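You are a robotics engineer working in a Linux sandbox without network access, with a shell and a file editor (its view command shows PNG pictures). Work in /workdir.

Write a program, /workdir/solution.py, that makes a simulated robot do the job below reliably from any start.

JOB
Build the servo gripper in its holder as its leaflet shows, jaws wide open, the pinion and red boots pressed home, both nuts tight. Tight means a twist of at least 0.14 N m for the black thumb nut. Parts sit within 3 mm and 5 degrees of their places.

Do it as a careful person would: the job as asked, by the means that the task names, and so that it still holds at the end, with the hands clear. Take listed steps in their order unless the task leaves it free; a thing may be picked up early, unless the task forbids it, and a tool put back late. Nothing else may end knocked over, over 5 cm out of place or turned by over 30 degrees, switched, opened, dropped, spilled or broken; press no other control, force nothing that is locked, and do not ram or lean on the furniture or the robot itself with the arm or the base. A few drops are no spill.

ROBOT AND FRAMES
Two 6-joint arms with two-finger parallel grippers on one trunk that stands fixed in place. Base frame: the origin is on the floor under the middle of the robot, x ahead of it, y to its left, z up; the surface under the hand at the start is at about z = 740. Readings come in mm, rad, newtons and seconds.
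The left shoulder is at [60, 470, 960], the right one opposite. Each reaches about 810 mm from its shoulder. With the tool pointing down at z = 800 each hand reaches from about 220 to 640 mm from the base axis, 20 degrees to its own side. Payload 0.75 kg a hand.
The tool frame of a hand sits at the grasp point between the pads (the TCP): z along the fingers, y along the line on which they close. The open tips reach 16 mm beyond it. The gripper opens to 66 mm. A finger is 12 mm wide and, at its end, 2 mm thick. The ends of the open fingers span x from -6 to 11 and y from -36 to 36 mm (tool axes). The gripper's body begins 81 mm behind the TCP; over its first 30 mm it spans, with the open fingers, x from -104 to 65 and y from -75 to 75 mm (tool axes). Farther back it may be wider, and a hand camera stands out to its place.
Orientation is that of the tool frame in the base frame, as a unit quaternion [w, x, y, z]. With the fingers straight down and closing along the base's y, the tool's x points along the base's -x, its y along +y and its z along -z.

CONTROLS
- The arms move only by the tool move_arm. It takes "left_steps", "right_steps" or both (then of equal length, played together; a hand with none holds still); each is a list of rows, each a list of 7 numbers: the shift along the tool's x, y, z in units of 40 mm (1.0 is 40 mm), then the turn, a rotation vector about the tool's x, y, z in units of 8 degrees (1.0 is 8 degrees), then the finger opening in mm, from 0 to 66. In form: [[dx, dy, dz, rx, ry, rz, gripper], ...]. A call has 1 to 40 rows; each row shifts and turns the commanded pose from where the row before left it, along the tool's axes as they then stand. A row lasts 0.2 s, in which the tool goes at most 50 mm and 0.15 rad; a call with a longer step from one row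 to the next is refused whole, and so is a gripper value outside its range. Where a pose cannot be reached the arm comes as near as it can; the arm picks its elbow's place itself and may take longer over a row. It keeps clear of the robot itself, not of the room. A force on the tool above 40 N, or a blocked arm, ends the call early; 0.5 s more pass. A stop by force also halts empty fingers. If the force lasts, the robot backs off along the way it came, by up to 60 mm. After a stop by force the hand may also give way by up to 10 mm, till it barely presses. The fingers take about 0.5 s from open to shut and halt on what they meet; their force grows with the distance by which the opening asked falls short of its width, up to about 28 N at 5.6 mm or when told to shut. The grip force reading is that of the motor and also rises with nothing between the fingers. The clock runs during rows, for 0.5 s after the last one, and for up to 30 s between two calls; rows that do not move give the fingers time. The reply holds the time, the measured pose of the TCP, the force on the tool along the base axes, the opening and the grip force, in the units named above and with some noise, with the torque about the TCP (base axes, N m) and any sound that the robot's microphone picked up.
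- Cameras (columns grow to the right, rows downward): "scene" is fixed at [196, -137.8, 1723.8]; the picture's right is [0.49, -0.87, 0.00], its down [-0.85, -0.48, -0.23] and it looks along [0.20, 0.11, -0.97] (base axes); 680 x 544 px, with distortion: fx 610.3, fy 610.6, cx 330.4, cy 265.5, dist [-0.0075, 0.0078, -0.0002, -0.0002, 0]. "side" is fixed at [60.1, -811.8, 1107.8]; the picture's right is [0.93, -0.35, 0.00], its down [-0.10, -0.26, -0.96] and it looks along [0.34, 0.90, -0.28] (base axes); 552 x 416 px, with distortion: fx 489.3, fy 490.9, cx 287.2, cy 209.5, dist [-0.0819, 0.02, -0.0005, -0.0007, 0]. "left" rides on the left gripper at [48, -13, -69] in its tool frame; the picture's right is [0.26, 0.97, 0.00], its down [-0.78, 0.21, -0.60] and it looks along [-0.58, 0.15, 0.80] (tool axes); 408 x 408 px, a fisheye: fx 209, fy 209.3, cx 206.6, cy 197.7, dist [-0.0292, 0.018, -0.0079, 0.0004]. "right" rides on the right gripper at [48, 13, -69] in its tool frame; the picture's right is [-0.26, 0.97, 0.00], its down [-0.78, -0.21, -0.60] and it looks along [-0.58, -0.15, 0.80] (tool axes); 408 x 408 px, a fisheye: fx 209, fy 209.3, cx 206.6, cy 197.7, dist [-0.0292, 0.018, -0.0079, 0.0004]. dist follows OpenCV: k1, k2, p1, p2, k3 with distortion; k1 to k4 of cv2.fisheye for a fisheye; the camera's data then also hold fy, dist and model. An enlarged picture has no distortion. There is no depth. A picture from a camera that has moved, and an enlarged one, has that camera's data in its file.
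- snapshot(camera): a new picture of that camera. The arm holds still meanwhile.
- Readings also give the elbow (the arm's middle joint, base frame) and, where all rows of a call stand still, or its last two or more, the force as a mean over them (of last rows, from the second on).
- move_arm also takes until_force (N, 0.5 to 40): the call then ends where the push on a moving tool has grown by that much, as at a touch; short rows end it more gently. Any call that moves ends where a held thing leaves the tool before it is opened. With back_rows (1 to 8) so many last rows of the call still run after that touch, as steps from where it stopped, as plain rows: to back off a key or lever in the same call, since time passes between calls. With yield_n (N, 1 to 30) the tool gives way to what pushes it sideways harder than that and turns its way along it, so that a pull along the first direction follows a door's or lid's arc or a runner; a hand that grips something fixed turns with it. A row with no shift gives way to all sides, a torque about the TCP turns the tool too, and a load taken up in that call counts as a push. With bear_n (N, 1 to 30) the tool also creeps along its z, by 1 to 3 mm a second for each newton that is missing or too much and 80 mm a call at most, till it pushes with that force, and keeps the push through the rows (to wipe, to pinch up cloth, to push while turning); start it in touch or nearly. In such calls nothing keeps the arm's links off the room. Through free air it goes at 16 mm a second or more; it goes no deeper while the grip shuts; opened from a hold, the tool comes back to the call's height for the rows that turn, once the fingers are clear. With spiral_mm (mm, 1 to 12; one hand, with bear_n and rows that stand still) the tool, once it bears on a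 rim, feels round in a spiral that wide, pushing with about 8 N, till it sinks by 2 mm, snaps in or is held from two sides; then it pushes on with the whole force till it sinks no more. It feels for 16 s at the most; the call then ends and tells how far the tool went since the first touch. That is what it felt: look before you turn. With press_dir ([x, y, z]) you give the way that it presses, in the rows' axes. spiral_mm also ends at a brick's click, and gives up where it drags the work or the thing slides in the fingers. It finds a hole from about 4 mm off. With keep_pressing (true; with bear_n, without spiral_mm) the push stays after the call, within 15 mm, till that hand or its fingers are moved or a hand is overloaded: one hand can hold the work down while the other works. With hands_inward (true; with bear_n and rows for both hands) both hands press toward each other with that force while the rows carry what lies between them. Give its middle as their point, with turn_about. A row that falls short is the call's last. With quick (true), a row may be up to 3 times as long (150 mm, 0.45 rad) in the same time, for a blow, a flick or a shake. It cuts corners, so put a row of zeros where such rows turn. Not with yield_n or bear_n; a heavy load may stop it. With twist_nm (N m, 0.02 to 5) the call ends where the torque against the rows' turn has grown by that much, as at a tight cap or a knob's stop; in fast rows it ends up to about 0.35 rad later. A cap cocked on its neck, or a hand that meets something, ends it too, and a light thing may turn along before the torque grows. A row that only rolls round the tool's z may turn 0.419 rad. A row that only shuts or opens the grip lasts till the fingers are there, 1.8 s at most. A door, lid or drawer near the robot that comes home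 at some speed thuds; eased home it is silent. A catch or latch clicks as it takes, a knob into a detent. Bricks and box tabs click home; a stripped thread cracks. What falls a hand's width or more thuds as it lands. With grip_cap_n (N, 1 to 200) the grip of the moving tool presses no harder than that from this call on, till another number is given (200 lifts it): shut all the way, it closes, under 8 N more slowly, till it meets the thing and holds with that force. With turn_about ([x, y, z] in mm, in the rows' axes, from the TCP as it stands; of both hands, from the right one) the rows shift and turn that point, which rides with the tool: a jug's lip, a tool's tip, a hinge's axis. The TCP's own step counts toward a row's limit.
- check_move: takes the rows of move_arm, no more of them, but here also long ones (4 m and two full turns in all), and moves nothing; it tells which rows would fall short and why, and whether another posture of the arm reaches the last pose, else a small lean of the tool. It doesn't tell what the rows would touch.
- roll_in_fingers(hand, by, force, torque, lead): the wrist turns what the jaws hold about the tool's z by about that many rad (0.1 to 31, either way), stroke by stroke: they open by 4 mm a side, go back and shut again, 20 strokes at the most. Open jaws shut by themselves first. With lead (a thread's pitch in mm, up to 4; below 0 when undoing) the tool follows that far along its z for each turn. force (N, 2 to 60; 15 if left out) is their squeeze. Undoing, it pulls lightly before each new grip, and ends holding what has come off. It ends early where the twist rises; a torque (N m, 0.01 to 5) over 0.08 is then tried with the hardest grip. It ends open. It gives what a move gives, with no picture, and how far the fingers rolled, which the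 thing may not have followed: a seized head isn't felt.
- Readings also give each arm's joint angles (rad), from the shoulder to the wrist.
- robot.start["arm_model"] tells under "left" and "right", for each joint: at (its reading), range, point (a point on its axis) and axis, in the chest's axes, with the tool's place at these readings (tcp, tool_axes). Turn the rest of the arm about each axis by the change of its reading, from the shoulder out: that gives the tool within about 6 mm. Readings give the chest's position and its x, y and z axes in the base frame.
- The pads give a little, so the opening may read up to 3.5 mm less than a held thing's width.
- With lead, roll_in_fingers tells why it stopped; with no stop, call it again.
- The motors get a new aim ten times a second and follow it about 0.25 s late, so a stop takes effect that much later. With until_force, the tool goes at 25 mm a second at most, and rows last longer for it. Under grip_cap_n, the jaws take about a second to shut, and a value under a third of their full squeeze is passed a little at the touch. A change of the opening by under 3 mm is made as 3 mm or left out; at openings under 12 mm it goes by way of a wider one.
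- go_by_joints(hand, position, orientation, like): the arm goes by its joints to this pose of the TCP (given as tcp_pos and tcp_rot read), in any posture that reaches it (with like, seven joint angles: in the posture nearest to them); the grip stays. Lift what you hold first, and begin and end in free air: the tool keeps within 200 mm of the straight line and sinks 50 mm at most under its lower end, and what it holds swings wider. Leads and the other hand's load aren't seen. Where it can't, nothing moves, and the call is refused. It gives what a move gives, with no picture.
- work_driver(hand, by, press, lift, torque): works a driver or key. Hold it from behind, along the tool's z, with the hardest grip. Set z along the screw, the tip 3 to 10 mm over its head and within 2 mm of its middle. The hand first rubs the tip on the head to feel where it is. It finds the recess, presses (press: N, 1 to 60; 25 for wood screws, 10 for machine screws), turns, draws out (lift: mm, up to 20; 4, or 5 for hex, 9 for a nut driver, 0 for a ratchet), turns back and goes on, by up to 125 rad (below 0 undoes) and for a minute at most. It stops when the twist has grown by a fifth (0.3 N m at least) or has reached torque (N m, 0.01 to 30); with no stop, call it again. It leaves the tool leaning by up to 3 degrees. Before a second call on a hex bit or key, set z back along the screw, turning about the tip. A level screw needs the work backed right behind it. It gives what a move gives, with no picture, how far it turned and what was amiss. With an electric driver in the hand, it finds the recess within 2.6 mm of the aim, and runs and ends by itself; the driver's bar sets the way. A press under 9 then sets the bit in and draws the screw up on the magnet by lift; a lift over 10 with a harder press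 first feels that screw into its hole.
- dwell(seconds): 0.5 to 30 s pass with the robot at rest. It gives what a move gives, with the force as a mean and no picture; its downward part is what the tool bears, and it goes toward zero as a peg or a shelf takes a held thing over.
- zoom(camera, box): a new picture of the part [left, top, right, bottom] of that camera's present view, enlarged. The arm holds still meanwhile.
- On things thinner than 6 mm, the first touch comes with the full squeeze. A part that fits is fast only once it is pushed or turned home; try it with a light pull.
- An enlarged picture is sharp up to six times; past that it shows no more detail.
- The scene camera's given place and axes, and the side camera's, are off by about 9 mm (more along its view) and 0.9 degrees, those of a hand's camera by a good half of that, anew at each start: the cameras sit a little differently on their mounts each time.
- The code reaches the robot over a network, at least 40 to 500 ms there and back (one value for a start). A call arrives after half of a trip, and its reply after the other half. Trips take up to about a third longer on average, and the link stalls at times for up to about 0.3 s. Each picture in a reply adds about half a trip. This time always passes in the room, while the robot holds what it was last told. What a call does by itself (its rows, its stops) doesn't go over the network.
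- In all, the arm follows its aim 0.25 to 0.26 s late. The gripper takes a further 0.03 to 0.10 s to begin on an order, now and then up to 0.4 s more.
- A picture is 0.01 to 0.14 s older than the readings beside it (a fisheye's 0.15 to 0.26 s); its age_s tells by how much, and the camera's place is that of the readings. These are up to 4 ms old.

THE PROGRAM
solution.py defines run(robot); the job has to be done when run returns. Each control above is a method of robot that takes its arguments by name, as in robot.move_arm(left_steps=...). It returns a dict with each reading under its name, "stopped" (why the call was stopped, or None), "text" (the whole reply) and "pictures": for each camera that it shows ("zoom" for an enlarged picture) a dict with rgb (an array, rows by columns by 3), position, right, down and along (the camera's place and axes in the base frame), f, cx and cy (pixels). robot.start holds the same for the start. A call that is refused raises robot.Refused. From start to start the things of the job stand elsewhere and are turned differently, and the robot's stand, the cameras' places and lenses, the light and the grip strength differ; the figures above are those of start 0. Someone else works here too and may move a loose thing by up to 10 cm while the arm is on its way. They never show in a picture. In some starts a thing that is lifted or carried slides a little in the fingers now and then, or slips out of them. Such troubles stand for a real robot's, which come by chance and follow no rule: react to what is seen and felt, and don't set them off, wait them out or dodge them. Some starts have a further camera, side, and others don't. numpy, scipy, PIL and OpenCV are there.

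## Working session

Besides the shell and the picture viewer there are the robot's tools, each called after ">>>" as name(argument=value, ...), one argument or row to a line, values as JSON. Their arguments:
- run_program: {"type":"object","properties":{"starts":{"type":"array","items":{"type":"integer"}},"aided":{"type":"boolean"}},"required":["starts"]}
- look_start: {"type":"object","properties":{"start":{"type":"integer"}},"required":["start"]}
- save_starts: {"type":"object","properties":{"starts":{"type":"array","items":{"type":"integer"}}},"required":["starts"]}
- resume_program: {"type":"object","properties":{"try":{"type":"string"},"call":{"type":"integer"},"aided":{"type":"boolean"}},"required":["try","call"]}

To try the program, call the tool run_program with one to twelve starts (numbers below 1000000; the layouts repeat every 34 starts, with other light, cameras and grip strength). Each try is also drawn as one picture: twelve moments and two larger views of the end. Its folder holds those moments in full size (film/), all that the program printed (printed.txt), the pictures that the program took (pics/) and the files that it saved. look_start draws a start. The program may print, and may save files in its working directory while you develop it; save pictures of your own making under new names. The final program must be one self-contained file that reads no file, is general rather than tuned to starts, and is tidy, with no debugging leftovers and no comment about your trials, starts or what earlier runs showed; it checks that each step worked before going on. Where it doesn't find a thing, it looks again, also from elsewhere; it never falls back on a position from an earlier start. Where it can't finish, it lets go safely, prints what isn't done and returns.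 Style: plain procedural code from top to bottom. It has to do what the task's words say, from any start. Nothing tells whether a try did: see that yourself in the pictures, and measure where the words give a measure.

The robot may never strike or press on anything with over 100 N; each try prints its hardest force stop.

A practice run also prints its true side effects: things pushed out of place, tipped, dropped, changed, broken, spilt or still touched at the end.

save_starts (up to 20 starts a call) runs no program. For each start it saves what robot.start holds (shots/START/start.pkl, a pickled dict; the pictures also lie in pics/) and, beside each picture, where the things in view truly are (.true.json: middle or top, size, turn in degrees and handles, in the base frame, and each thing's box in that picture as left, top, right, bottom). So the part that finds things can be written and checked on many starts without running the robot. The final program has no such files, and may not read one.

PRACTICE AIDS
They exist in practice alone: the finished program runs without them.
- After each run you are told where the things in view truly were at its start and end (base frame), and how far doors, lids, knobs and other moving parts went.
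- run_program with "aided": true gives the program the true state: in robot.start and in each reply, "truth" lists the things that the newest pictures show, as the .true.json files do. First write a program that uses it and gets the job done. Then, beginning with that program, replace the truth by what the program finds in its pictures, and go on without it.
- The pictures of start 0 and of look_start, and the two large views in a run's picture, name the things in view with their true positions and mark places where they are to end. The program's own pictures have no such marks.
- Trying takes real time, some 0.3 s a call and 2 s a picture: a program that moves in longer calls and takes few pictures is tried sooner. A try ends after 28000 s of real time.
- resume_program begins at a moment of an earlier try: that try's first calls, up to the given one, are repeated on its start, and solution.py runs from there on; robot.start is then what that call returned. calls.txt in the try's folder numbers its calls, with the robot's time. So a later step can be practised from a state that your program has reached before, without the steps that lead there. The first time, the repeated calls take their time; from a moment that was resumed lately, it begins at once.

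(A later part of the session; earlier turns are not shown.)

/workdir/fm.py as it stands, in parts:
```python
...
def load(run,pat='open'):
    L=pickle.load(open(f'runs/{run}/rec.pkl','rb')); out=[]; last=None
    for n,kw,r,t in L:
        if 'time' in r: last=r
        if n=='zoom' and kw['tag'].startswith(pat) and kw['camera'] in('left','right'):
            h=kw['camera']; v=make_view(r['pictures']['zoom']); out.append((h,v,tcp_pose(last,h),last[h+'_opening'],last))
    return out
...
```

```bash
cd /workdir && echo 56; awk '$1>=378 && $1<=412' runs/045_start56/log.txt | cut -c1-200;  awk '$1>=560 && $1<=580' runs/045_start56/log.txt | cut -c1-200; echo 64;  awk '$1>=150 && $1<=166' runs/045_start64/log.txt | cut -c1-200; echo 65;  awk '$1>=175 && $1<=190' runs/045_start65/log.txt | cut -c1-200; echo 60; awk '$1>=754 && $1<=762' runs/045_start60/log.txt | cut -c1-200;
```

```text
56
380 646 refine left found 0.42 n 348 surprise 4.8 [1.5 -0. 0.3 0. -0.1 0. ]
381 646 built cover left found 0.81 n 189 [-0.2 -0.2 -0.5 -0.7 -1.1 0.2]
382 648 STEP cover [([486.0, 94.0, 802.0], -90.0, 0, [798.0, 806.0])] [([485.0, 95.0, 778.0], -90.0, 0, [744.0, 813.0])]
382 648 CHECKPOINT done cover cpu 101
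385 655 refine scene found 0.54 n 552 surprise 1.1 [0.1 0.4 0.2 -0. -0. 0. ]
385 655 fixtures 652.0 [array([212., -93.])]
385 655 plan nut part 0.0 seat 0.1 direct 0.1 best 0.1 left build at [0. 0. 9.] z [0.26 0. -0.97] x [-0.97 0. -0.26] None
385 655 plan nut part 2.7 seat 0.1 direct 2.9 best 2.9 left build at [0. 0. 10.] z [0.34 0. -0.94] x [-0.94 0. -0.34] None
387 669 refine left found 0.42 n 98 surprise 1.7 [1.5 0.2 1.1 -0.1 -0.3 -0. ]
387 669 part nut True [0.6 0.4 0. 0. 0. -0. ]
390 680 refine left found 0.31 n 95 surprise 0.6 [-1.2 0.2 0.6 0.1 -0.1 -0. ]
390 680 part nut True [-1.1 0.3 0. 0. 0. -0. ]
393 691 refine left found 0.41 n 95 surprise 1.3 [1.7 -0.3 1.1 -0.1 -0.1 -0. ]
393 691 part nut True [1. -0. 0. 0. 0. -0.]
393 691 PICK FAILED nut [([335.0, 103.0, 748.0], 178.0, 0, [740.0, 756.0]), ([585.0, 103.0, 748.0], -84.0, 0, [740.0, 756.0])]
397 700 refine scene found 0.54 n 557 surprise 0.4 [0. 0.2 0.2 -0. -0. 0. ]
397 700 fixtures 652.0 [array([212., -94.])]
397 700 plan nut part 0.0 seat 0.1 direct 0.1 best 0.1 left build at [0. 0. 9.] z [0.26 0. -0.97] x [-0.97 0. -0.26] None
397 700 plan nut part 2.6 seat 0.1 direct 2.9 best 2.9 left build at [0. 0. 10.] z [0.34 0. -0.94] x [-0.94 0. -0.34] None
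399 712 refine left found 0.41 n 96 surprise 0.1 [0.2 0. 0.3 0. 0. 0. ]
399 712 part nut True [0.1 -0.1 0. 0. 0. -0. ]
402 723 refine left found 0.30 n 94 surprise 0.7 [-0.5 0.2 -0.8 -0. -0.1 0. ]
402 723 part nut True [-0.6 -0.1 0. 0. 0. 0. ]
405 735 refine left found 0.41 n 95 surprise 2.0 [1.5 -0.2 1.4 -0.1 -0.1 -0. ]
405 735 part nut True [0.7 0.1 0. 0. 0. -0. ]
405 735 PICK FAILED nut [([335.0, 103.0, 748.0], 178.0, 0, [740.0, 756.0]), ([585.0, 103.0, 748.0], -84.0, 0, [740.0, 756.0])]
409 745 refine scene found 0.54 n 556 surprise 0.2 [0. 0.1 0.1 -0. -0. 0. ]
409 745 fixtures 652.0 [array([212., -93.])]
409 745 plan nut part 0.0 seat 0.1 direct 0.1 best 0.1 left build at [0. 0. 9.] z [0.26 0. -0.97] x [-0.97 0. -0.26] None
409 745 plan nut part 2.6 seat 0.1 direct 2.9 best 2.9 left build at [0. 0. 10.] z [0.34 0. -0.94] x [-0.94 0. -0.34] None
411 757 refine left found 0.43 n 98 surprise 0.3 [0.3 0. 0.4 0.1 0.1 0. ]
411 757 part nut True [0.3 -0.1 0. 0. 0. -0. ]
562 1068 refine scene found 0.64 n 523 surprise 0.9 [0.2 0.5 0.1 -0. 0. -0. ]
562 1068 fixtures 652.0 [array([212., -93.])]
562 1068 plan nut part 2.8 seat 0.0 direct 3.0 best 3.0 left build at [0. 0. 10.] z [0.34 0. -0.94] x [-0.94 0. -0.34] None
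563 1076 TRAVEL SHORT None (array([-0.49, -4.26, 12.53]), array([-0.02, -0.02, -0.01]))
564 1076 refine left found 0.32 n 101 surprise 1.5 [-0.6 0.9 1.4 0. -0. 0. ]
564 1076 part nut True [-0.5 0.8 0. 0. 0. -0. ]
566 1080 sink 14 [1.4 -0.8 1.5] [4. -2. 2.]
567 1081 sink 5 [1.3 -1.4 2.2] [-14. 10. 4.]
568 1082 sink 0 [-2.4 1.2 -2.8] [-0. 1. 4.]
569 1083 settle [2.5 0.2 3.4] [-7. 4. 2.]
570 1084 settle [2.6 -0.3 2.1] [2. -1. -7.]
571 1085 settle [-1.8 1.4 -3.2] [8. -5. -5.]
572 1087 PICK FAILED nut [([518.0, 95.0, 814.0], -96.0, 0, [806.0, 822.0]), ([585.0, 103.0, 748.0], -84.0, 0, [740.0, 756.0])]
576 1094 refine scene found 0.63 n 534 surprise 1.5 [-0.1 0. 0.1 -0. -0. 0.2]
576 1094 candidates nut [('0.80', array([585., 101.])), ('0.00', array([569., 175.]))]
577 1094 examine nut True [('1.69', array([584.7, 101.5, 738.3, -0. , 0. , -0. ])), ('1.67', array([584.6, 101.3, 738.4, -0.7, 0.5, -0. ])), ('1.53', array([588.3, 102.4, 741.2, 28.2, 2.2, -163.2]))]
578 1101 TRAVEL SHORT None (array([1.23, 1.48, 12.78]), array([-0.01, -0.02, -0. ]))
64
150 239 refine left found 0.64 n 598 surprise 0.6 [0.8 0.5 0.1 0. -0. -0.2]
151 239 built plate left found 0.66 n 1152 [0. 0.1 -0.4 -0. -0.2 -0. ]
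151 239 STEP plate [([486.0, 45.0, 792.0], -90.0, 0, [785.0, 798.0])] [([485.0, 45.0, 778.0], -90.0, 0, [744.0, 813.0])]
151 239 CHECKPOINT done plate cpu 43
154 245 refine scene found 0.67 n 710 surprise 1.8 [0.2 0.6 0.3 -0.1 -0. -0. ]
154 245 fixtures 656.0 [array([213., -45.])]
154 245 plan pinion part 0.0 seat 0.1 direct 0.1 best 0.1 left build at [0. 0. 17.] z [0.26 0. -0.97] x [-0.97 0. -0.26] None
155 255 TRAVEL SHORT None (array([1.99, -5.12, 13.94]), array([-0.03, -0.01, 0. ]))
156 255 refine left found 0.59 n 126 surprise 0.7 [0.3 -0.7 0. -0. 0.3 0. ]
156 255 part pinion True [0.6 -0.6 0. 0. 0. 0. ]
159 261 refine left found 0.60 n 127 surprise 5.2 [0.1 0.4 -0.3 0.4 0.3 -15.1]
159 261 part pinion True [0.7 -0.5 0. 0. 0. -15. ]
160 261 refine left found 0.59 n 127 surprise 1.1 [0.1 -0.1 0.5 0.2 0.2 -0. ]
160 261 part pinion True [0.2 -0.3 0. 0. 0. -0.1]
163 269 refine left found 0.63 n 128 surprise 4.1 [-0.8 0.6 -0.2 -0.2 -0.1 15.1]
163 269 part pinion True [-0.8 0.8 0. 0. 0. 15.1]
164 269 refine left found 0.60 n 128 surprise 0.6 [0.2 -0.1 -0.1 -0.2 -0.2 -0. ]
164 269 part pinion True [0. 0. 0. 0. 0. -0.1]
164 269 PICK FAILED pinion [([327.0, 9.0, 752.0], -20.0, 0, [740.0, 765.0])]
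65
175 266 built plate left found 0.61 n 1147 [0. 0.1 -0.3 -0.1 -0. -0. ]
175 266 STEP plate [([486.0, 44.0, 792.0], -90.0, 0, [785.0, 798.0])] [([485.0, 45.0, 778.0], -90.0, 0, [744.0, 813.0])]
175 266 CHECKPOINT done plate cpu 45
178 272 refine scene found 0.62 n 714 surprise 1.0 [0.2 0.5 0.2 -0. 0. -0. ]
178 272 fixtures 650.0 [array([211., -42.])]
178 272 plan pinion part 0.0 seat 0.1 direct 0.1 best 0.1 left build at [0. 0. 17.] z [0.26 0. -0.97] x [-0.97 0. -0.26] None
179 281 TRAVEL SHORT None (array([-0.55, -4.11, 11.65]), array([-0.02, -0.01, 0. ]))
180 281 refine left found 0.60 n 127 surprise 32.9 [-0.4 -0.8 -0.8 -0. 0.4 44.9]
180 281 part pinion True [-0.1 -1. 0. 0. 0. 44.8]
181 281 refine left found 0.54 n 127 surprise 0.7 [0.2 0. -0.3 -0.2 0.2 0.1]
181 281 part pinion True [0.2 0. 0. 0. 0. 0.1]
184 287 refine left found 0.60 n 128 surprise 4.6 [-0.2 0.1 -0.2 -0.4 -0.1 15. ]
184 287 part pinion True [-0.4 0.5 0. 0. 0. 15. ]
185 287 refine left found 0.57 n 128 surprise 1.0 [0. 0. -0.1 -0.2 -0.3 -0.1]
185 287 part pinion True [-0.1 0.1 0. 0. 0. -0.1]
188 296 refine left found 0.58 n 127 surprise 5.5 [0.5 0. -0.2 0.4 0.3 -15. ]
188 296 part pinion True [0.9 -0.7 0. 0. 0. -15. ]
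189 296 refine left found 0.55 n 127 surprise 1.6 [0.6 -0.8 0.8 0.2 0.1 -0. ]
189 296 part pinion True [0.5 -0.8 0. 0. 0. -0.1]
189 296 PICK FAILED pinion [([325.0, 44.0, 752.0], 110.0, 0, [740.0, 765.0])]
60
755 1094 back [-1.5 0.1 -0.3] [-14. 15. 1.] [96.0, -133.0]
757 1097  piece 0.04 idle -0.03 walked 2.9 19.5 [17. -17. -4.] [94.0, -133.0] [808.0, 734.0] [13.0, -4.0]
758 1099 TEXT stopped in row 4 (left hand): the held thing left the tool; the commanded pose is now the measured one
758 1099  piece -0.16 idle 0.06 walked 3.6 0.0 [14. -10. 3.] [95.0, -133.0] [806.0, 734.0] [9.0, -8.0]
761 1102 opened [0. 0.1 -0.2] [2. -2. -2.]
```

```bash
cd /workdir && ls runs/045_start64/dbg | awk -F_ '$1>=505 && $1<=565' | tr '\n' ' '; awk '$1>=505 && $1<=529' runs/045_start64/log.txt | cut -c1-220; cat mont.py; awk '$1>=585 && $1<=609' runs/045_start54/log.txt | cut -c1-220
```

```text
0513_155_refine.jpg 0514_156_built.jpg 0515_157_peek_tightened.jpg 0519_158_refine.jpg 0521_159_refine.jpg 0526_160_refine.jpg 0529_161_in_hand.jpg 0532_162_in_hand.jpg 0533_163_refine.jpg 0535_164_in_hand.jpg 0536_165_refine.jpg 0549_166_peek_peck.jpg 0550_167_in_hand.jpg 0551_168_refine.jpg 0557_169_peek_let_go.jpg 0558_170_refine.jpg 0559_171_built.jpg 0561_172_refine.jpg 0562_173_built.jpg 0564_174_refine.jpg 0565_175_built.jpg 505 815 settle [-0.3 -0.1 -0.5] [-15. 16. 0.]
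507 818  piece 0.19 idle -0.01 walked 0.7 20.4 [14. -16. -2.] [-87.0, 10.0] [740.0, 806.0] [58.0, 32.0]
510 821 opened [0.1 0. -0.1] [11. -10. -2.]
513 824 refine left found 0.56 n 248 surprise 2.2 [0.1 0.3 0.1 0. 0. -1. ]
514 824 built nut left found 0.42 n 101 [-2.6 0.1 1.4 0.5 2.3 0. ]
515 824 STEP nut [([285.0, 31.0, 748.0], -87.0, 0, [740.0, 756.0]), ([518.0, 45.0, 814.0], 11.0, 0, [806.0, 822.0])] [([485.0, 45.0, 778.0], -91.0, 0, [744.0, 813.0])]
515 824 CHECKPOINT done nut cpu 95
519 830 refine scene found 0.63 n 511 surprise 1.1 [0.4 0.4 0.1 -0. 0. 0. ]
519 830 fixtures 654.0 [array([211., -45.])]
519 830 plan nut part 0.0 seat 0.1 direct 0.1 best 0.1 left build at [0. 0. 9.] z [0.17 0. -0.98] x [-0.98 0. -0.17] None
521 840 refine left found 0.44 n 94 surprise 1.0 [1.1 -0.4 1. 0.1 -0.1 -0. ]
521 840 part nut True [0.8 -0.5 0. 0. 0. -0. ]
523 843 sink 14 [0.7 -1.2 0.6] [-0. -2. 4.]
524 844 sink 5 [0.8 -1.6 2.4] [-2. 2. 4.]
525 845 sink 0 [-0.2 -0.2 1.3] [-1. -0. 2.]
526 845 refine left found 0.34 n 101 surprise 0.4 [-0.3 0.1 -0.3 0.2 0. -0. ]
526 845 part nut True [-0.1 -0.1 0. 0. 0. 0. ]
527 846 gripped 20.4 21.4 [([284.0, 31.0, 748.0], -87.0, 0, [740.0, 756.0]), ([518.0, 45.0, 814.0], 12.0, 0, [806.0, 822.0])]
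527 846 slip [0.6 -0.7 -0.8 0.5 0.5 -0.1]
529 848 in hand found 0.29 n 89 [-0.1 -0.1 -0.8 0.3 1.9 -0.1]
import sys, cv2, numpy as np
def mont(ims, cols, out, w=None):
    ims=[cv2.imread(i) if isinstance(i,str) else i for i in ims]
    if w: ims=[cv2.resize(i,(w,int(round(i.shape[0]*w/i.shape[1]))),interpolation=cv2.INTER_AREA if w<i.shape[1] else cv2.INTER_CUBIC) for i in ims]
    H=max(i.shape[0] for i in ims); W=max(i.shape[1] for i in ims)
    rows=(len(ims)+cols-1)//cols
    o=np.zeros((rows*H,cols*W,3),np.uint8)
    for k,i in enumerate(ims):
        o[k//cols*H:k//cols*H+i.shape[0],k%cols*W:k%cols*W+i.shape[1]]=i
    cv2.imwrite(out,o)
if __name__=='__main__':
    mont(sys.argv[4:],int(sys.argv[2]),sys.argv[1],int(sys.argv[3]))
585 931 refine right found 0.55 n 276 surprise 4.7 [1.3 0.4 0.2 -0.1 0. -0.8]
586 931 built nut right found 0.40 n 94 [0.1 0.3 -0.2 -1.2 0.5 -0. ]
587 931 STEP nut [([518.0, -55.0, 814.0], -37.0, 0, [806.0, 822.0]), ([453.0, -161.0, 748.0], -30.0, 0, [740.0, 756.0])] [([485.0, -55.0, 778.0], -91.0, 0, [744.0, 813.0])]
587 931 CHECKPOINT done nut cpu 112
590 937 refine scene found 0.57 n 487 surprise 0.3 [0.1 0.2 0.1 0. 0. -0.1]
590 937 fixtures 660.0 [array([219., 61.])]
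590 937 plan nut part 0.0 seat 0.0 direct 0.1 best 0.1 right build at [0. 0. 9.] z [0.17 0. -0.98] x [-0.98 0. -0.17] None
592 945 refine right found 0.38 n 94 surprise 0.6 [-0.3 -0.4 0.6 0.1 0.1 -0. ]
592 945 part nut True [-0.1 -0.5 0. 0. 0. -0. ]
594 948 sink 14 [-0.2 -0.1 0.3] [2. 2. 3.]
595 949 sink 5 [0.6 0.8 0.3] [-1. -1. 4.]
596 950 sink 0 [0.6 0.1 0.5] [-1. -2. 3.]
597 950 refine right found 0.31 n 101 surprise 0.3 [-0.4 0.3 -0.2 -0. 0.2 -0. ]
597 950 part nut True [-0.2 0.3 0. 0. 0. 0. ]
598 952 gripped 20.5 21.4 [([518.0, -55.0, 814.0], -33.0, 0, [806.0, 822.0]), ([453.0, -161.0, 748.0], -30.0, 0, [740.0, 756.0])]
598 952 slip [-0.1 0.4 -0.4 -0.1 -0. 0.4]
600 954 in hand found 0.34 n 91 [0.9 0.4 -1.3 -0.9 2.3 0.2]
603 961 in hand found 0.36 n 92 [0.1 -0.1 -0.1 0.3 0.2 -0.1]
604 961 refine right found 0.53 n 297 surprise 0.7 [0.1 0.5 0.2 0. 0.1 0. ]
605 963 sink 11 [-0.5 -0.5 -1. ] [2. 1. 3.]
606 963 in hand found 0.32 n 92 [-0.2 -0. 0.2 0.1 -0.4 -0. ]
607 963 refine right found 0.54 n 306 surprise 0.6 [-0.2 0. 0.2 -0. 0.1 0. ]
608 966 sink 5 [1.3 0.8 3.2] [-8. -6. 2.]
608 966  aim [1.65 1.06] [0.6 -0.2 -0. ] h 1.8
609 966  aim [1.64 0.61] [0.4 -0.1 -0.6] h 2.4
```

```bash
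cd /workdir && d=runs/045_start64/dbg; python3 mont.py v/a.png 3 520 $d/0529_161* $d/0535_164* $d/0536_165* $d/0549_166* $d/0550_167* $d/0551_168*
```

```text
(no output)
```

View /workdir/v/a.png

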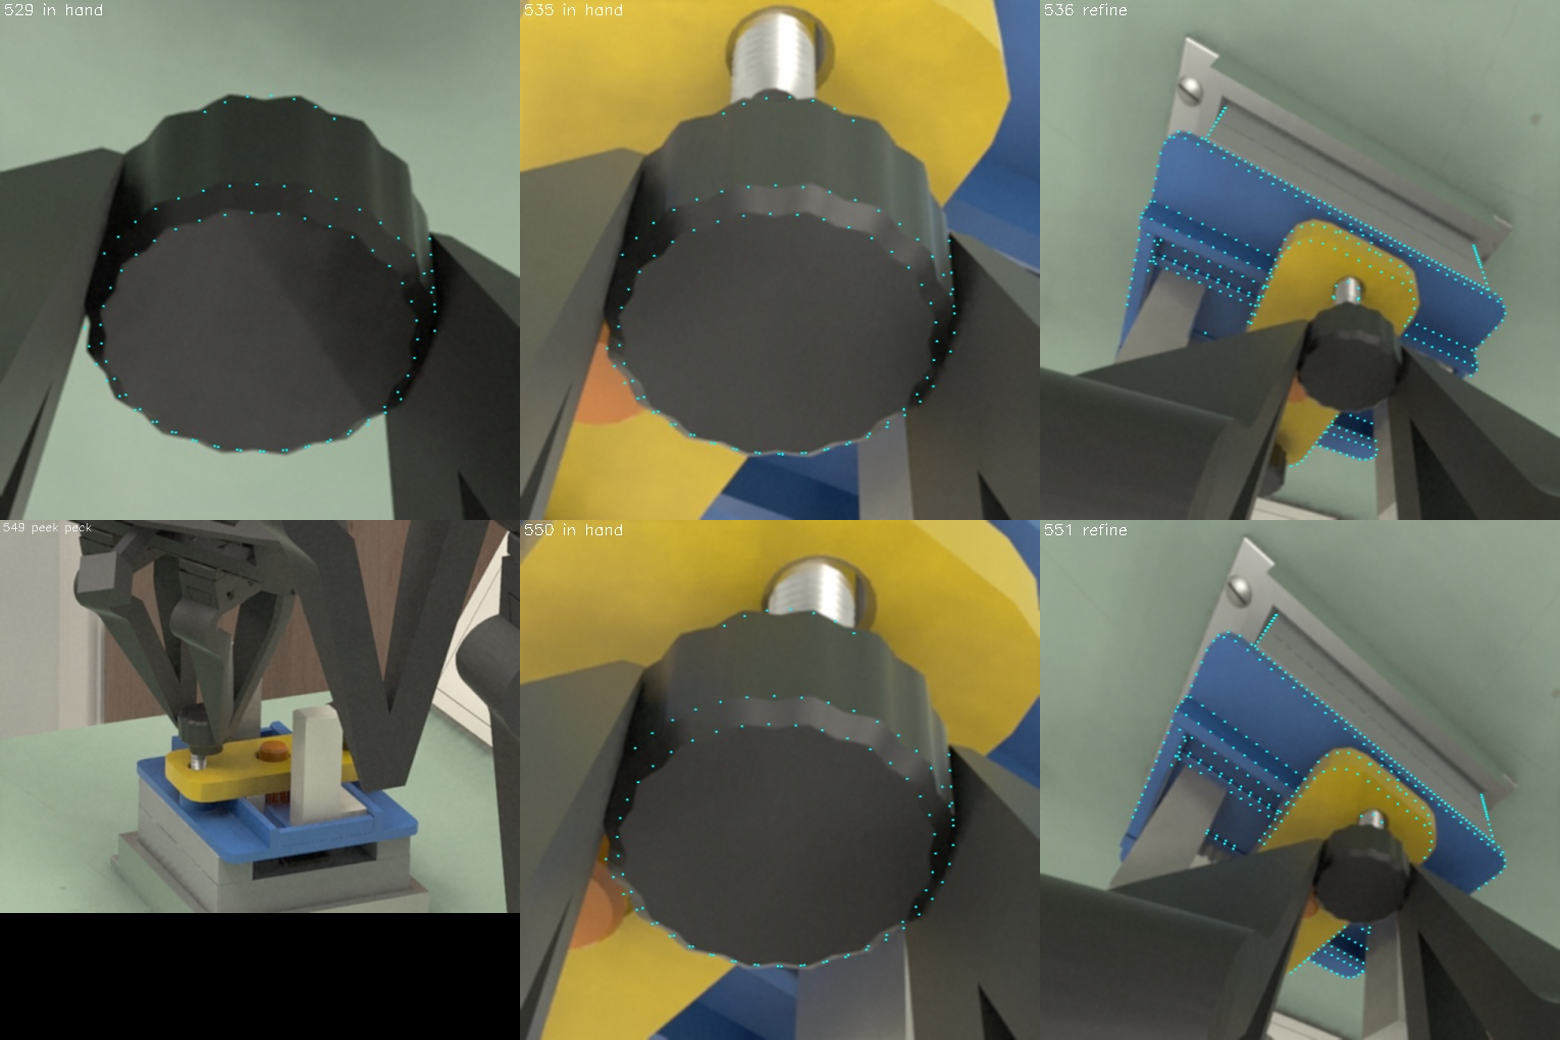

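```bash
cd /workdir && cat > t96.py <<'EOF'
import pickle,glob,sys,numpy as np
for d in sorted(glob.glob('runs/%s_start*'%sys.argv[1])):
    C=pickle.load(open(d+'/rec.pkl','rb')); H=[]
    for i,(n,kw,r) in enumerate(C):
        for t in r.get('truth',[]):
            if t['name']=='gripper housing': H.append((i,*t['centre'],t['yaw'],t.get('tilt',0))); k=t; break
    H=np.array(H,float); D=H[:,1:4]-np.median(H[:,1:4],axis=0); n=np.linalg.norm(D,axis=1)
    print(d,len(H),'max',n.max().round(1),[(int(H[i,0]),D[i].tolist()) for i in np.nonzero(n>2.9)[0]][:8])
print(k)
EOF
python3 t96.py 045; cat t25.py | head -20
```

```text
runs/045_start128 1175 max 2.4 []
runs/045_start196 956 max 2.4 []
runs/045_start54 840 max 1.7 []
runs/045_start56 843 max 3.3 [(735, [1.0, -1.0, 3.0])]
runs/045_start58 751 max 1.7 []
runs/045_start60 1068 max 2.8 []
runs/045_start61 762 max 2.4 []
runs/045_start63 756 max 2.4 []
runs/045_start64 822 max 1.7 []
runs/045_start65 770 max 3.3 [(612, [1.0, 1.0, 3.0])]
runs/045_start94 927 max 3.2 [(613, [1.0, 0.0, 3.0])]
runs/045_start99 860 max 2.4 []
{'name': 'gripper housing', 'centre': [485.0, 44.0, 778.0], 'size': [84.0, 84.0, 69.0], 'yaw': -90.0, 'tilt': 0, 'foot_top_z': [744.0, 813.0]}
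import pickle,sys
C=pickle.load(open(f'runs/{sys.argv[1]}/rec.pkl','rb'))
name=sys.argv[2]
last=None
for i,(n,kw,r) in enumerate(C):
    if int(sys.argv[3])<=i<=int(sys.argv[4]):
        T=[(t['centre'],t['yaw'],t['tilt'],t['foot_top_z']) for t in r.get('truth',[]) if name in t['name']]
        if T and T!=last: print(i,n,T); last=T
```

```bash
cd /workdir && python3 t25.py 045_start60 rack 740 770 | cut -c1-200;  python3 t25.py 045_start60 housing 740 770; python3 t25.py 045_start60 nut 740 770; python3 t25.py 045_start60 "guide" 740 770; awk '$1>=735 && $1<=758' runs/045_start60/log.txt | cut -c1-200
```

```text
740 move_arm [([530.0, 9.0, 814.0], 90.0, 0, [789.0, 839.0]), ([542.0, -7.0, 814.0], -90.0, 0, [789.0, 839.0])]
741 move_arm [([529.0, 9.0, 814.0], 90.0, 0, [789.0, 839.0]), ([542.0, -6.0, 814.0], -89.0, 0, [789.0, 839.0])]
742 move_arm [([530.0, 8.0, 815.0], 90.0, 1, [790.0, 840.0]), ([543.0, -7.0, 815.0], -90.0, 0, [790.0, 840.0])]
743 move_arm [([530.0, 9.0, 814.0], 89.0, 0, [789.0, 839.0]), ([542.0, -6.0, 814.0], -90.0, 0, [789.0, 839.0])]
744 move_arm [([530.0, 9.0, 814.0], 90.0, 0, [789.0, 839.0]), ([542.0, -6.0, 814.0], -90.0, 0, [789.0, 839.0])]
745 move_arm [([530.0, 9.0, 814.0], 90.0, 0, [789.0, 839.0]), ([542.0, -7.0, 814.0], -90.0, 0, [789.0, 839.0])]
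746 move_arm [([529.0, 9.0, 815.0], 90.0, 0, [790.0, 840.0]), ([541.0, -6.0, 815.0], -90.0, 0, [790.0, 840.0])]
747 move_arm [([530.0, 9.0, 814.0], 89.0, 0, [789.0, 839.0]), ([542.0, -6.0, 814.0], -90.0, 0, [789.0, 839.0])]
748 move_arm [([530.0, 9.0, 815.0], 89.0, 0, [790.0, 840.0]), ([543.0, -6.0, 815.0], -90.0, 0, [790.0, 840.0])]
749 move_arm [([530.0, 9.0, 814.0], 90.0, 0, [789.0, 839.0]), ([542.0, -7.0, 814.0], -90.0, 0, [789.0, 839.0])]
751 move_arm [([530.0, 9.0, 814.0], 90.0, 0, [789.0, 839.0]), ([542.0, -8.0, 815.0], -89.0, 0, [789.0, 840.0])]
752 move_arm [([530.0, 9.0, 815.0], 90.0, 0, [790.0, 840.0]), ([543.0, -8.0, 815.0], -90.0, 0, [789.0, 840.0])]
753 move_arm [([530.0, 10.0, 814.0], 89.0, 0, [789.0, 839.0]), ([542.0, -7.0, 814.0], -91.0, 0, [789.0, 839.0])]
754 move_arm [([530.0, 10.0, 814.0], 90.0, 0, [789.0, 839.0]), ([542.0, -7.0, 814.0], -90.0, 0, [789.0, 839.0])]
755 move_arm [([530.0, 10.0, 814.0], 90.0, 0, [789.0, 839.0]), ([543.0, -7.0, 814.0], -90.0, 0, [789.0, 839.0])]
756 move_arm [([530.0, 10.0, 814.0], 90.0, 0, [789.0, 839.0]), ([543.0, -6.0, 814.0], -90.0, 0, [789.0, 839.0])]
757 move_arm [([529.0, 13.0, 816.0], 90.0, 3, [789.0, 842.0]), ([541.0, -4.0, 817.0], -90.0, 3, [790.0, 843.0])]
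758 move_arm [([530.0, 9.0, 814.0], 90.0, 0, [789.0, 839.0]), ([542.0, -8.0, 814.0], -89.0, 0, [789.0, 839.0])]
759 move_arm [([529.0, 9.0, 814.0], 90.0, 0, [789.0, 839.0]), ([541.0, -8.0, 814.0], -90.0, 0, [789.0, 839.0])]
760 move_arm [([529.0, 8.0, 814.0], 90.0, 0, [789.0, 839.0]), ([541.0, -8.0, 814.0], -90.0, 0, [789.0, 839.0])]
770 move_arm [([529.0, 7.0, 814.0], 90.0, 0, [789.0, 839.0]), ([541.0, -8.0, 814.0], -90.0, 0, [789.0, 839.0])]
740 move_arm [([535.0, -4.0, 778.0], -90.0, 0, [744.0, 813.0])]
742 move_arm [([535.0, -5.0, 779.0], -91.0, 0, [744.0, 813.0])]
743 move_arm [([535.0, -5.0, 778.0], -91.0, 0, [744.0, 813.0])]
744 move_arm [([535.0, -5.0, 778.0], -90.0, 0, [744.0, 813.0])]
746 move_arm [([534.0, -4.0, 779.0], -90.0, 0, [744.0, 813.0])]
747 move_arm [([535.0, -5.0, 778.0], -91.0, 0, [744.0, 813.0])]
748 move_arm [([535.0, -5.0, 779.0], -91.0, 0, [744.0, 813.0])]
749 move_arm [([535.0, -5.0, 778.0], -90.0, 0, [744.0, 813.0])]
752 move_arm [([536.0, -5.0, 778.0], -90.0, 0, [744.0, 813.0])]
753 move_arm [([535.0, -5.0, 778.0], -91.0, 0, [744.0, 813.0])]
754 move_arm [([535.0, -5.0, 778.0], -90.0, 0, [744.0, 813.0])]
755 move_arm [([535.0, -4.0, 778.0], -90.0, 0, [744.0, 813.0])]
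757 move_arm [([534.0, -4.0, 780.0], -90.0, 3, [744.0, 817.0])]
758 move_arm [([535.0, -5.0, 778.0], -90.0, 0, [744.0, 813.0])]
740 move_arm [([568.0, -4.0, 814.0], 96.0, 0, [806.0, 822.0]), ([623.0, 54.0, 750.0], -133.0, 54, [734.0, 767.0])]
742 move_arm [([569.0, -5.0, 814.0], 94.0, 1, [806.0, 822.0]), ([623.0, 54.0, 750.0], -133.0, 54, [734.0, 767.0])]
743 move_arm [([568.0, -5.0, 814.0], 94.0, 0, [806.0, 822.0]), ([623.0, 54.0, 750.0], -133.0, 54, [734.0, 767.0])]
746 move_arm [([567.0, -4.0, 814.0], 95.0, 0, [806.0, 822.0]), ([623.0, 54.0, 750.0], -133.0, 54, [734.0, 767.0])]
747 move_arm [([568.0, -5.0, 814.0], 94.0, 0, [806.0, 822.0]), ([623.0, 54.0, 750.0], -133.0, 54, [734.0, 767.0])]
749 move_arm [([568.0, -5.0, 814.0], 95.0, 0, [806.0, 822.0]), ([623.0, 54.0, 750.0], -133.0, 54, [734.0, 767.0])]
750 move_arm [([568.0, -5.0, 814.0], 96.0, 0, [806.0, 822.0]), ([623.0, 54.0, 750.0], -133.0, 54, [734.0, 767.0])]
752 move_arm [([569.0, -5.0, 814.0], 96.0, 0, [806.0, 822.0]), ([623.0, 54.0, 750.0], -133.0, 54, [734.0, 767.0])]
753 move_arm [([568.0, -5.0, 814.0], 94.0, 0, [806.0, 822.0]), ([623.0, 54.0, 750.0], -133.0, 54, [734.0, 767.0])]
754 move_arm [([568.0, -5.0, 814.0], 95.0, 0, [806.0, 822.0]), ([623.0, 54.0, 750.0], -133.0, 54, [734.0, 767.0])]
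755 move_arm [([568.0, -4.0, 814.0], 96.0, 0, [806.0, 822.0]), ([623.0, 54.0, 750.0], -133.0, 54, [734.0, 767.0])]
757 move_arm [([567.0, -2.0, 816.0], 94.0, 2, [808.0, 825.0]), ([623.0, 54.0, 750.0], -133.0, 54, [734.0, 767.0])]
758 move_arm [([568.0, -5.0, 814.0], 95.0, 0, [806.0, 822.0]), ([623.0, 54.0, 750.0], -133.0, 54, [734.0, 767.0])]
762 move_arm [([568.0, -5.0, 814.0], 96.0, 0, [806.0, 822.0]), ([623.0, 54.0, 750.0], -133.0, 54, [734.0, 767.0])]
767 move_arm [([568.0, -5.0, 814.0], 97.0, 0, [806.0, 822.0]), ([623.0, 54.0, 750.0], -133.0, 54, [734.0, 767.0])]
770 move_arm [([568.0, -5.0, 814.0], 98.0, 0, [806.0, 822.0]), ([623.0, 54.0, 750.0], -133.0, 54, [734.0, 767.0])]
740 move_arm [([536.0, -4.0, 792.0], -90.0, 0, [785.0, 798.0])]
741 move_arm [([535.0, -4.0, 792.0], -90.0, 0, [785.0, 798.0])]
742 move_arm [([536.0, -5.0, 792.0], -90.0, 0, [785.0, 799.0])]
743 move_arm [([536.0, -5.0, 792.0], -91.0, 0, [785.0, 798.0])]
744 move_arm [([536.0, -5.0, 792.0], -90.0, 0, [785.0, 798.0])]
746 move_arm [([535.0, -4.0, 792.0], -90.0, 0, [785.0, 798.0])]
747 move_arm [([536.0, -5.0, 792.0], -90.0, 0, [785.0, 798.0])]
755 move_arm [([536.0, -4.0, 792.0], -90.0, 0, [785.0, 798.0])]
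757 move_arm [([535.0, -3.0, 794.0], -90.0, 3, [785.0, 802.0])]
758 move_arm [([536.0, -5.0, 792.0], -90.0, 0, [785.0, 798.0])]
759 move_arm [([535.0, -5.0, 792.0], -90.0, 0, [785.0, 798.0])]
735 1064 back [-0.4 0. 1.2] [-15. 15. 1.] [96.0, -133.0]
737 1067  piece -0.02 idle -0.03 walked 1.8 20.3 [19. -18. -5.] [95.0, -133.0] [806.0, 734.0] [11.0, -7.0]
738 1069  piece 0.11 idle 0.06 walked 2.2 20.3 [-15. 9. 2.] [94.0, -133.0] [808.0, 734.0] [13.0, -4.0]
740 1072 back [0.4 -0.1 -0.7] [-12. 13. 1.] [96.0, -133.0]
742 1075  piece 0.01 idle -0.03 walked 1.0 20.0 [11. -11. -6.] [94.0, -133.0] [806.0, 734.0] [8.0, -7.0]
743 1076  piece 0.09 idle 0.06 walked 1.5 20.0 [-17. 12. 3.] [94.0, -133.0] [806.0, 734.0] [9.0, -6.0]
745 1080 back [-1.4 -0. -0.5] [-9. 10. 1.] [94.0, -133.0]
747 1083  piece 0.07 idle -0.03 walked 1.6 20.3 [16. -14. -3.] [94.0, -133.0] [806.0, 734.0] [9.0, -6.0]
748 1084  piece 0.21 idle 0.06 walked 1.1 20.3 [-17. 11. 4.] [94.0, -133.0] [806.0, 734.0] [9.0, -6.0]
750 1088 back [2.1 -0.6 0.1] [-14. 15. 1.] [96.0, -133.0]
751 1089 settle [0.3 0.8 0.2] [-14. 14. 2.]
753 1092  piece 0.12 idle -0.03 walked 2.1 20.3 [17. -16. -3.] [94.0, -133.0] [806.0, 734.0] [10.0, -7.0]
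755 1094 back [-1.5 0.1 -0.3] [-14. 15. 1.] [96.0, -133.0]
757 1097  piece 0.04 idle -0.03 walked 2.9 19.5 [17. -17. -4.] [94.0, -133.0] [808.0, 734.0] [13.0, -4.0]
758 1099 TEXT stopped in row 4 (left hand): the held thing left the tool; the commanded pose is now the measured one
758 1099  piece -0.16 idle 0.06 walked 3.6 0.0 [14. -10. 3.] [95.0, -133.0] [806.0, 734.0] [9.0, -8.0]
```

```bash
cd /workdir && python3 t25.py 045_start128 nut 55 760 | sed 's/move_arm//; s/zoom//' | awk '{print}' | cut -c1-130 | head -50; grep -E "drag|plan nut|later nut" runs/045_start128/log.txt | tail -14 | cut -c1-220; ls runs/045_start128/dbg | grep drag | head -30 | tr '\n' ' '
```

```text
55  [([604.0, -100.0, 748.0], 170.0, 0, [740.0, 756.0]), ([628.0, 15.0, 748.0], -116.0, 0, [740.0, 756.0])]
70  [([604.0, -100.0, 748.0], 170.0, 0, [740.0, 756.0]), ([626.0, 23.0, 750.0], -132.0, 54, [734.0, 767.0])]
89  [([604.0, -100.0, 748.0], 170.0, 0, [740.0, 756.0]), ([626.0, 22.0, 751.0], -128.0, 45, [734.0, 767.0])]
90  [([604.0, -100.0, 748.0], 170.0, 0, [740.0, 756.0]), ([626.0, 22.0, 751.0], -128.0, 44, [734.0, 767.0])]
91  [([604.0, -100.0, 748.0], 170.0, 0, [740.0, 756.0]), ([623.0, 23.0, 750.0], -137.0, 54, [734.0, 767.0])]
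110  [([604.0, -100.0, 748.0], 170.0, 0, [740.0, 756.0]), ([624.0, 21.0, 751.0], -133.0, 46, [734.0, 767.0])]
111  [([604.0, -100.0, 748.0], 170.0, 0, [740.0, 756.0]), ([624.0, 21.0, 751.0], -132.0, 46, [734.0, 767.0])]
112  [([604.0, -100.0, 748.0], 170.0, 0, [740.0, 756.0]), ([623.0, 23.0, 750.0], -135.0, 54, [734.0, 767.0])]
132  [([604.0, -100.0, 748.0], 170.0, 0, [740.0, 756.0]), ([624.0, 22.0, 751.0], -132.0, 48, [734.0, 767.0])]
133  [([604.0, -100.0, 748.0], 170.0, 0, [740.0, 756.0]), ([624.0, 21.0, 751.0], -131.0, 47, [734.0, 767.0])]
134  [([604.0, -100.0, 748.0], 170.0, 0, [740.0, 756.0]), ([622.0, 21.0, 750.0], -134.0, 52, [734.0, 766.0])]
153  [([604.0, -100.0, 748.0], 170.0, 0, [740.0, 756.0]), ([623.0, 20.0, 751.0], -131.0, 44, [735.0, 766.0])]
154  [([604.0, -100.0, 748.0], 170.0, 0, [740.0, 756.0]), ([623.0, 20.0, 751.0], -131.0, 43, [735.0, 766.0])]
155  [([604.0, -100.0, 748.0], 170.0, 0, [740.0, 756.0]), ([623.0, 23.0, 750.0], -133.0, 54, [734.0, 767.0])]
175  [([604.0, -100.0, 748.0], 170.0, 0, [740.0, 756.0]), ([624.0, 21.0, 751.0], -130.0, 45, [734.0, 767.0])]
177  [([604.0, -100.0, 748.0], 170.0, 0, [740.0, 756.0]), ([622.0, 21.0, 750.0], -133.0, 52, [734.0, 766.0])]
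356  [([604.0, -100.0, 748.0], 170.0, 0, [740.0, 756.0]), ([622.0, 21.0, 751.0], -131.0, 47, [735.0, 766.0])]
358  [([604.0, -100.0, 748.0], 170.0, 0, [740.0, 756.0]), ([623.0, 22.0, 750.0], -133.0, 54, [734.0, 767.0])]
380  [([604.0, -100.0, 748.0], 170.0, 0, [740.0, 756.0]), ([625.0, 22.0, 751.0], -128.0, 48, [734.0, 767.0])]
382  [([604.0, -100.0, 748.0], 170.0, 0, [740.0, 756.0]), ([623.0, 22.0, 750.0], -133.0, 54, [734.0, 767.0])]
465  [([604.0, -100.0, 748.0], 170.0, 0, [740.0, 756.0]), ([623.0, 22.0, 750.0], -133.0, 53, [734.0, 767.0])]
466  [([604.0, -100.0, 748.0], 170.0, 0, [740.0, 756.0]), ([623.0, 22.0, 750.0], -133.0, 52, [734.0, 767.0])]
467  [([604.0, -100.0, 748.0], 170.0, 0, [740.0, 756.0]), ([623.0, 22.0, 750.0], -133.0, 54, [734.0, 767.0])]
538  [([604.0, -100.0, 748.0], 170.0, 0, [740.0, 756.0]), ([623.0, 22.0, 750.0], -133.0, 53, [734.0, 767.0])]
540  [([604.0, -100.0, 748.0], 170.0, 0, [740.0, 756.0]), ([623.0, 22.0, 750.0], -133.0, 54, [734.0, 767.0])]
623  [([604.0, -100.0, 748.0], 170.0, 0, [740.0, 756.0]), ([618.0, 40.0, 751.0], -160.0, 93, [736.0, 766.0])]
624  [([604.0, -100.0, 748.0], 170.0, 0, [740.0, 756.0]), ([621.0, 41.0, 751.0], -155.0, 90, [738.0, 764.0])]
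625  [([604.0, -100.0, 748.0], 170.0, 0, [740.0, 756.0]), ([631.0, 49.0, 751.0], 16.0, 90, [737.0, 764.0])]
733  [([605.0, -101.0, 748.0], 170.0, 1, [740.0, 756.0]), ([631.0, 49.0, 751.0], 16.0, 90, [737.0, 764.0])]
734  [([606.0, -100.0, 773.0], 170.0, 0, [765.0, 781.0]), ([631.0, 49.0, 751.0], 16.0, 90, [737.0, 764.0])]
735  [([606.0, -101.0, 774.0], 170.0, 1, [766.0, 782.0]), ([631.0, 49.0, 751.0], 16.0, 90, [737.0, 764.0])]
736  [([605.0, -102.0, 865.0], 170.0, 1, [857.0, 874.0]), ([631.0, 49.0, 751.0], 16.0, 90, [737.0, 764.0])]
737  [([568.0, -4.0, 846.0], -164.0, 1, [838.0, 854.0]), ([631.0, 49.0, 751.0], 16.0, 90, [737.0, 764.0])]
740  [([567.0, -7.0, 830.0], -165.0, 2, [821.0, 838.0]), ([631.0, 49.0, 751.0], 16.0, 90, [737.0, 764.0])]
741  [([567.0, -7.0, 829.0], -165.0, 2, [820.0, 838.0]), ([631.0, 49.0, 751.0], 16.0, 90, [737.0, 764.0])]
743  [([569.0, -3.0, 830.0], -165.0, 1, [822.0, 838.0]), ([631.0, 49.0, 751.0], 16.0, 90, [737.0, 764.0])]
744  [([568.0, -3.0, 826.0], -165.0, 1, [818.0, 834.0]), ([631.0, 49.0, 751.0], 16.0, 90, [737.0, 764.0])]
745  [([567.0, -5.0, 823.0], -165.0, 2, [815.0, 832.0]), ([631.0, 49.0, 751.0], 16.0, 90, [737.0, 764.0])]
746  [([570.0, -4.0, 828.0], -165.0, 1, [819.0, 836.0]), ([631.0, 49.0, 751.0], 16.0, 90, [737.0, 764.0])]
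747  [([568.0, -5.0, 826.0], -165.0, 2, [818.0, 835.0]), ([631.0, 49.0, 751.0], 16.0, 90, [737.0, 764.0])]
748  [([569.0, -4.0, 829.0], -166.0, 2, [821.0, 837.0]), ([631.0, 49.0, 751.0], 16.0, 90, [737.0, 764.0])]
749  [([569.0, -5.0, 820.0], -166.0, 1, [812.0, 828.0]), ([631.0, 49.0, 751.0], 16.0, 90, [737.0, 764.0])]
750  [([570.0, -4.0, 820.0], -166.0, 1, [812.0, 828.0]), ([631.0, 49.0, 751.0], 16.0, 90, [737.0, 764.0])]
754  [([570.0, -4.0, 820.0], 175.0, 1, [812.0, 828.0]), ([631.0, 49.0, 751.0], 16.0, 90, [737.0, 764.0])]
756  [([568.0, -5.0, 820.0], 176.0, 0, [812.0, 828.0]), ([631.0, 49.0, 751.0], 16.0, 90, [737.0, 764.0])]
595 1050 later nut (90, 28) inf
595 1050 plan nut part inf seat 0.4 direct inf best inf left build at [0. 0. 8.] z [0. 0. -1.] x [-1. 0. -0.] None
595 1050 drag nut 1.0 ('left', 'at [629. 21. 765.] z [0.4 -0.7 -0.59] x [0.9 0.18 0.4 ]')
604 1074 dragged [2.7 -1.1 8.3] [14. -7. -9.]
616 1097 later nut (67, -93) 0.6
616 1097 later nut (88, 28) inf
616 1097 plan nut part inf seat 0.4 direct inf best inf left build at [0. 0. 8.] z [0. 0. -1.] x [-1. 0. -0.] None
616 1097 drag nut 0.9 ('left', 'at [625. 18. 767.] z [0.42 -0.73 -0.54] x [-0.27 0.47 -0.84]')
625 1118 dragged [2.9 0.4 7.5] [13. -8. -11.]
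637 1137 later nut (67, -93) 0.6
637 1137 later nut (96, 55) 2.7
725 1253 plan nut part 0.6 seat 1.2 direct 2.7 best 2.7 right build at [0. 0. 11.] z [0.57 0. -0.82] x [0.82 0. 0.57] None
725 1253 plan nut part 3.0 seat 1.2 direct 5.9 best 5.9 left build at [0. 0. 11.] z [0.71 0. -0.71] x [0.71 0. 0.71] None
995 1664 plan nut part 3.0 seat 0.5 direct 4.5 best 4.5 left build at [0. 0. 11.] z [0.71 0. -0.71] x [0.71 0. 0.71] None
0069_043_peek_drag.jpg 0071_044_peek_dragged.jpg 0090_052_peek_drag.jpg 0092_053_peek_dragged.jpg 0111_061_peek_drag.jpg 0113_062_peek_dragged.jpg 0133_070_peek_drag.jpg 0135_071_peek_dragged.jpg 0154_079_peek_drag.jpg 0156_080_peek_dragged.jpg 0176_088_peek_drag.jpg 0178_089_peek_dragged.jpg 0357_151_peek_drag.jpg 0359_152_peek_dragged.jpg 0381_160_peek_drag.jpg 0383_161_peek_dragged.jpg 0402_169_peek_drag.jpg 0404_170_peek_dragged.jpg 0423_178_peek_drag.jpg 0425_179_peek_dragged.jpg 0444_187_peek_drag.jpg 0446_188_peek_dragged.jpg 0466_196_peek_drag.jpg 0468_197_peek_dragged.jpg 0539_223_peek_drag.jpg 0541_224_peek_dragged.jpg 0560_232_peek_drag.jpg 0562_233_peek_dragged.jpg 0582_241_peek_drag.jpg 0584_242_peek_dragged.jpg 
```

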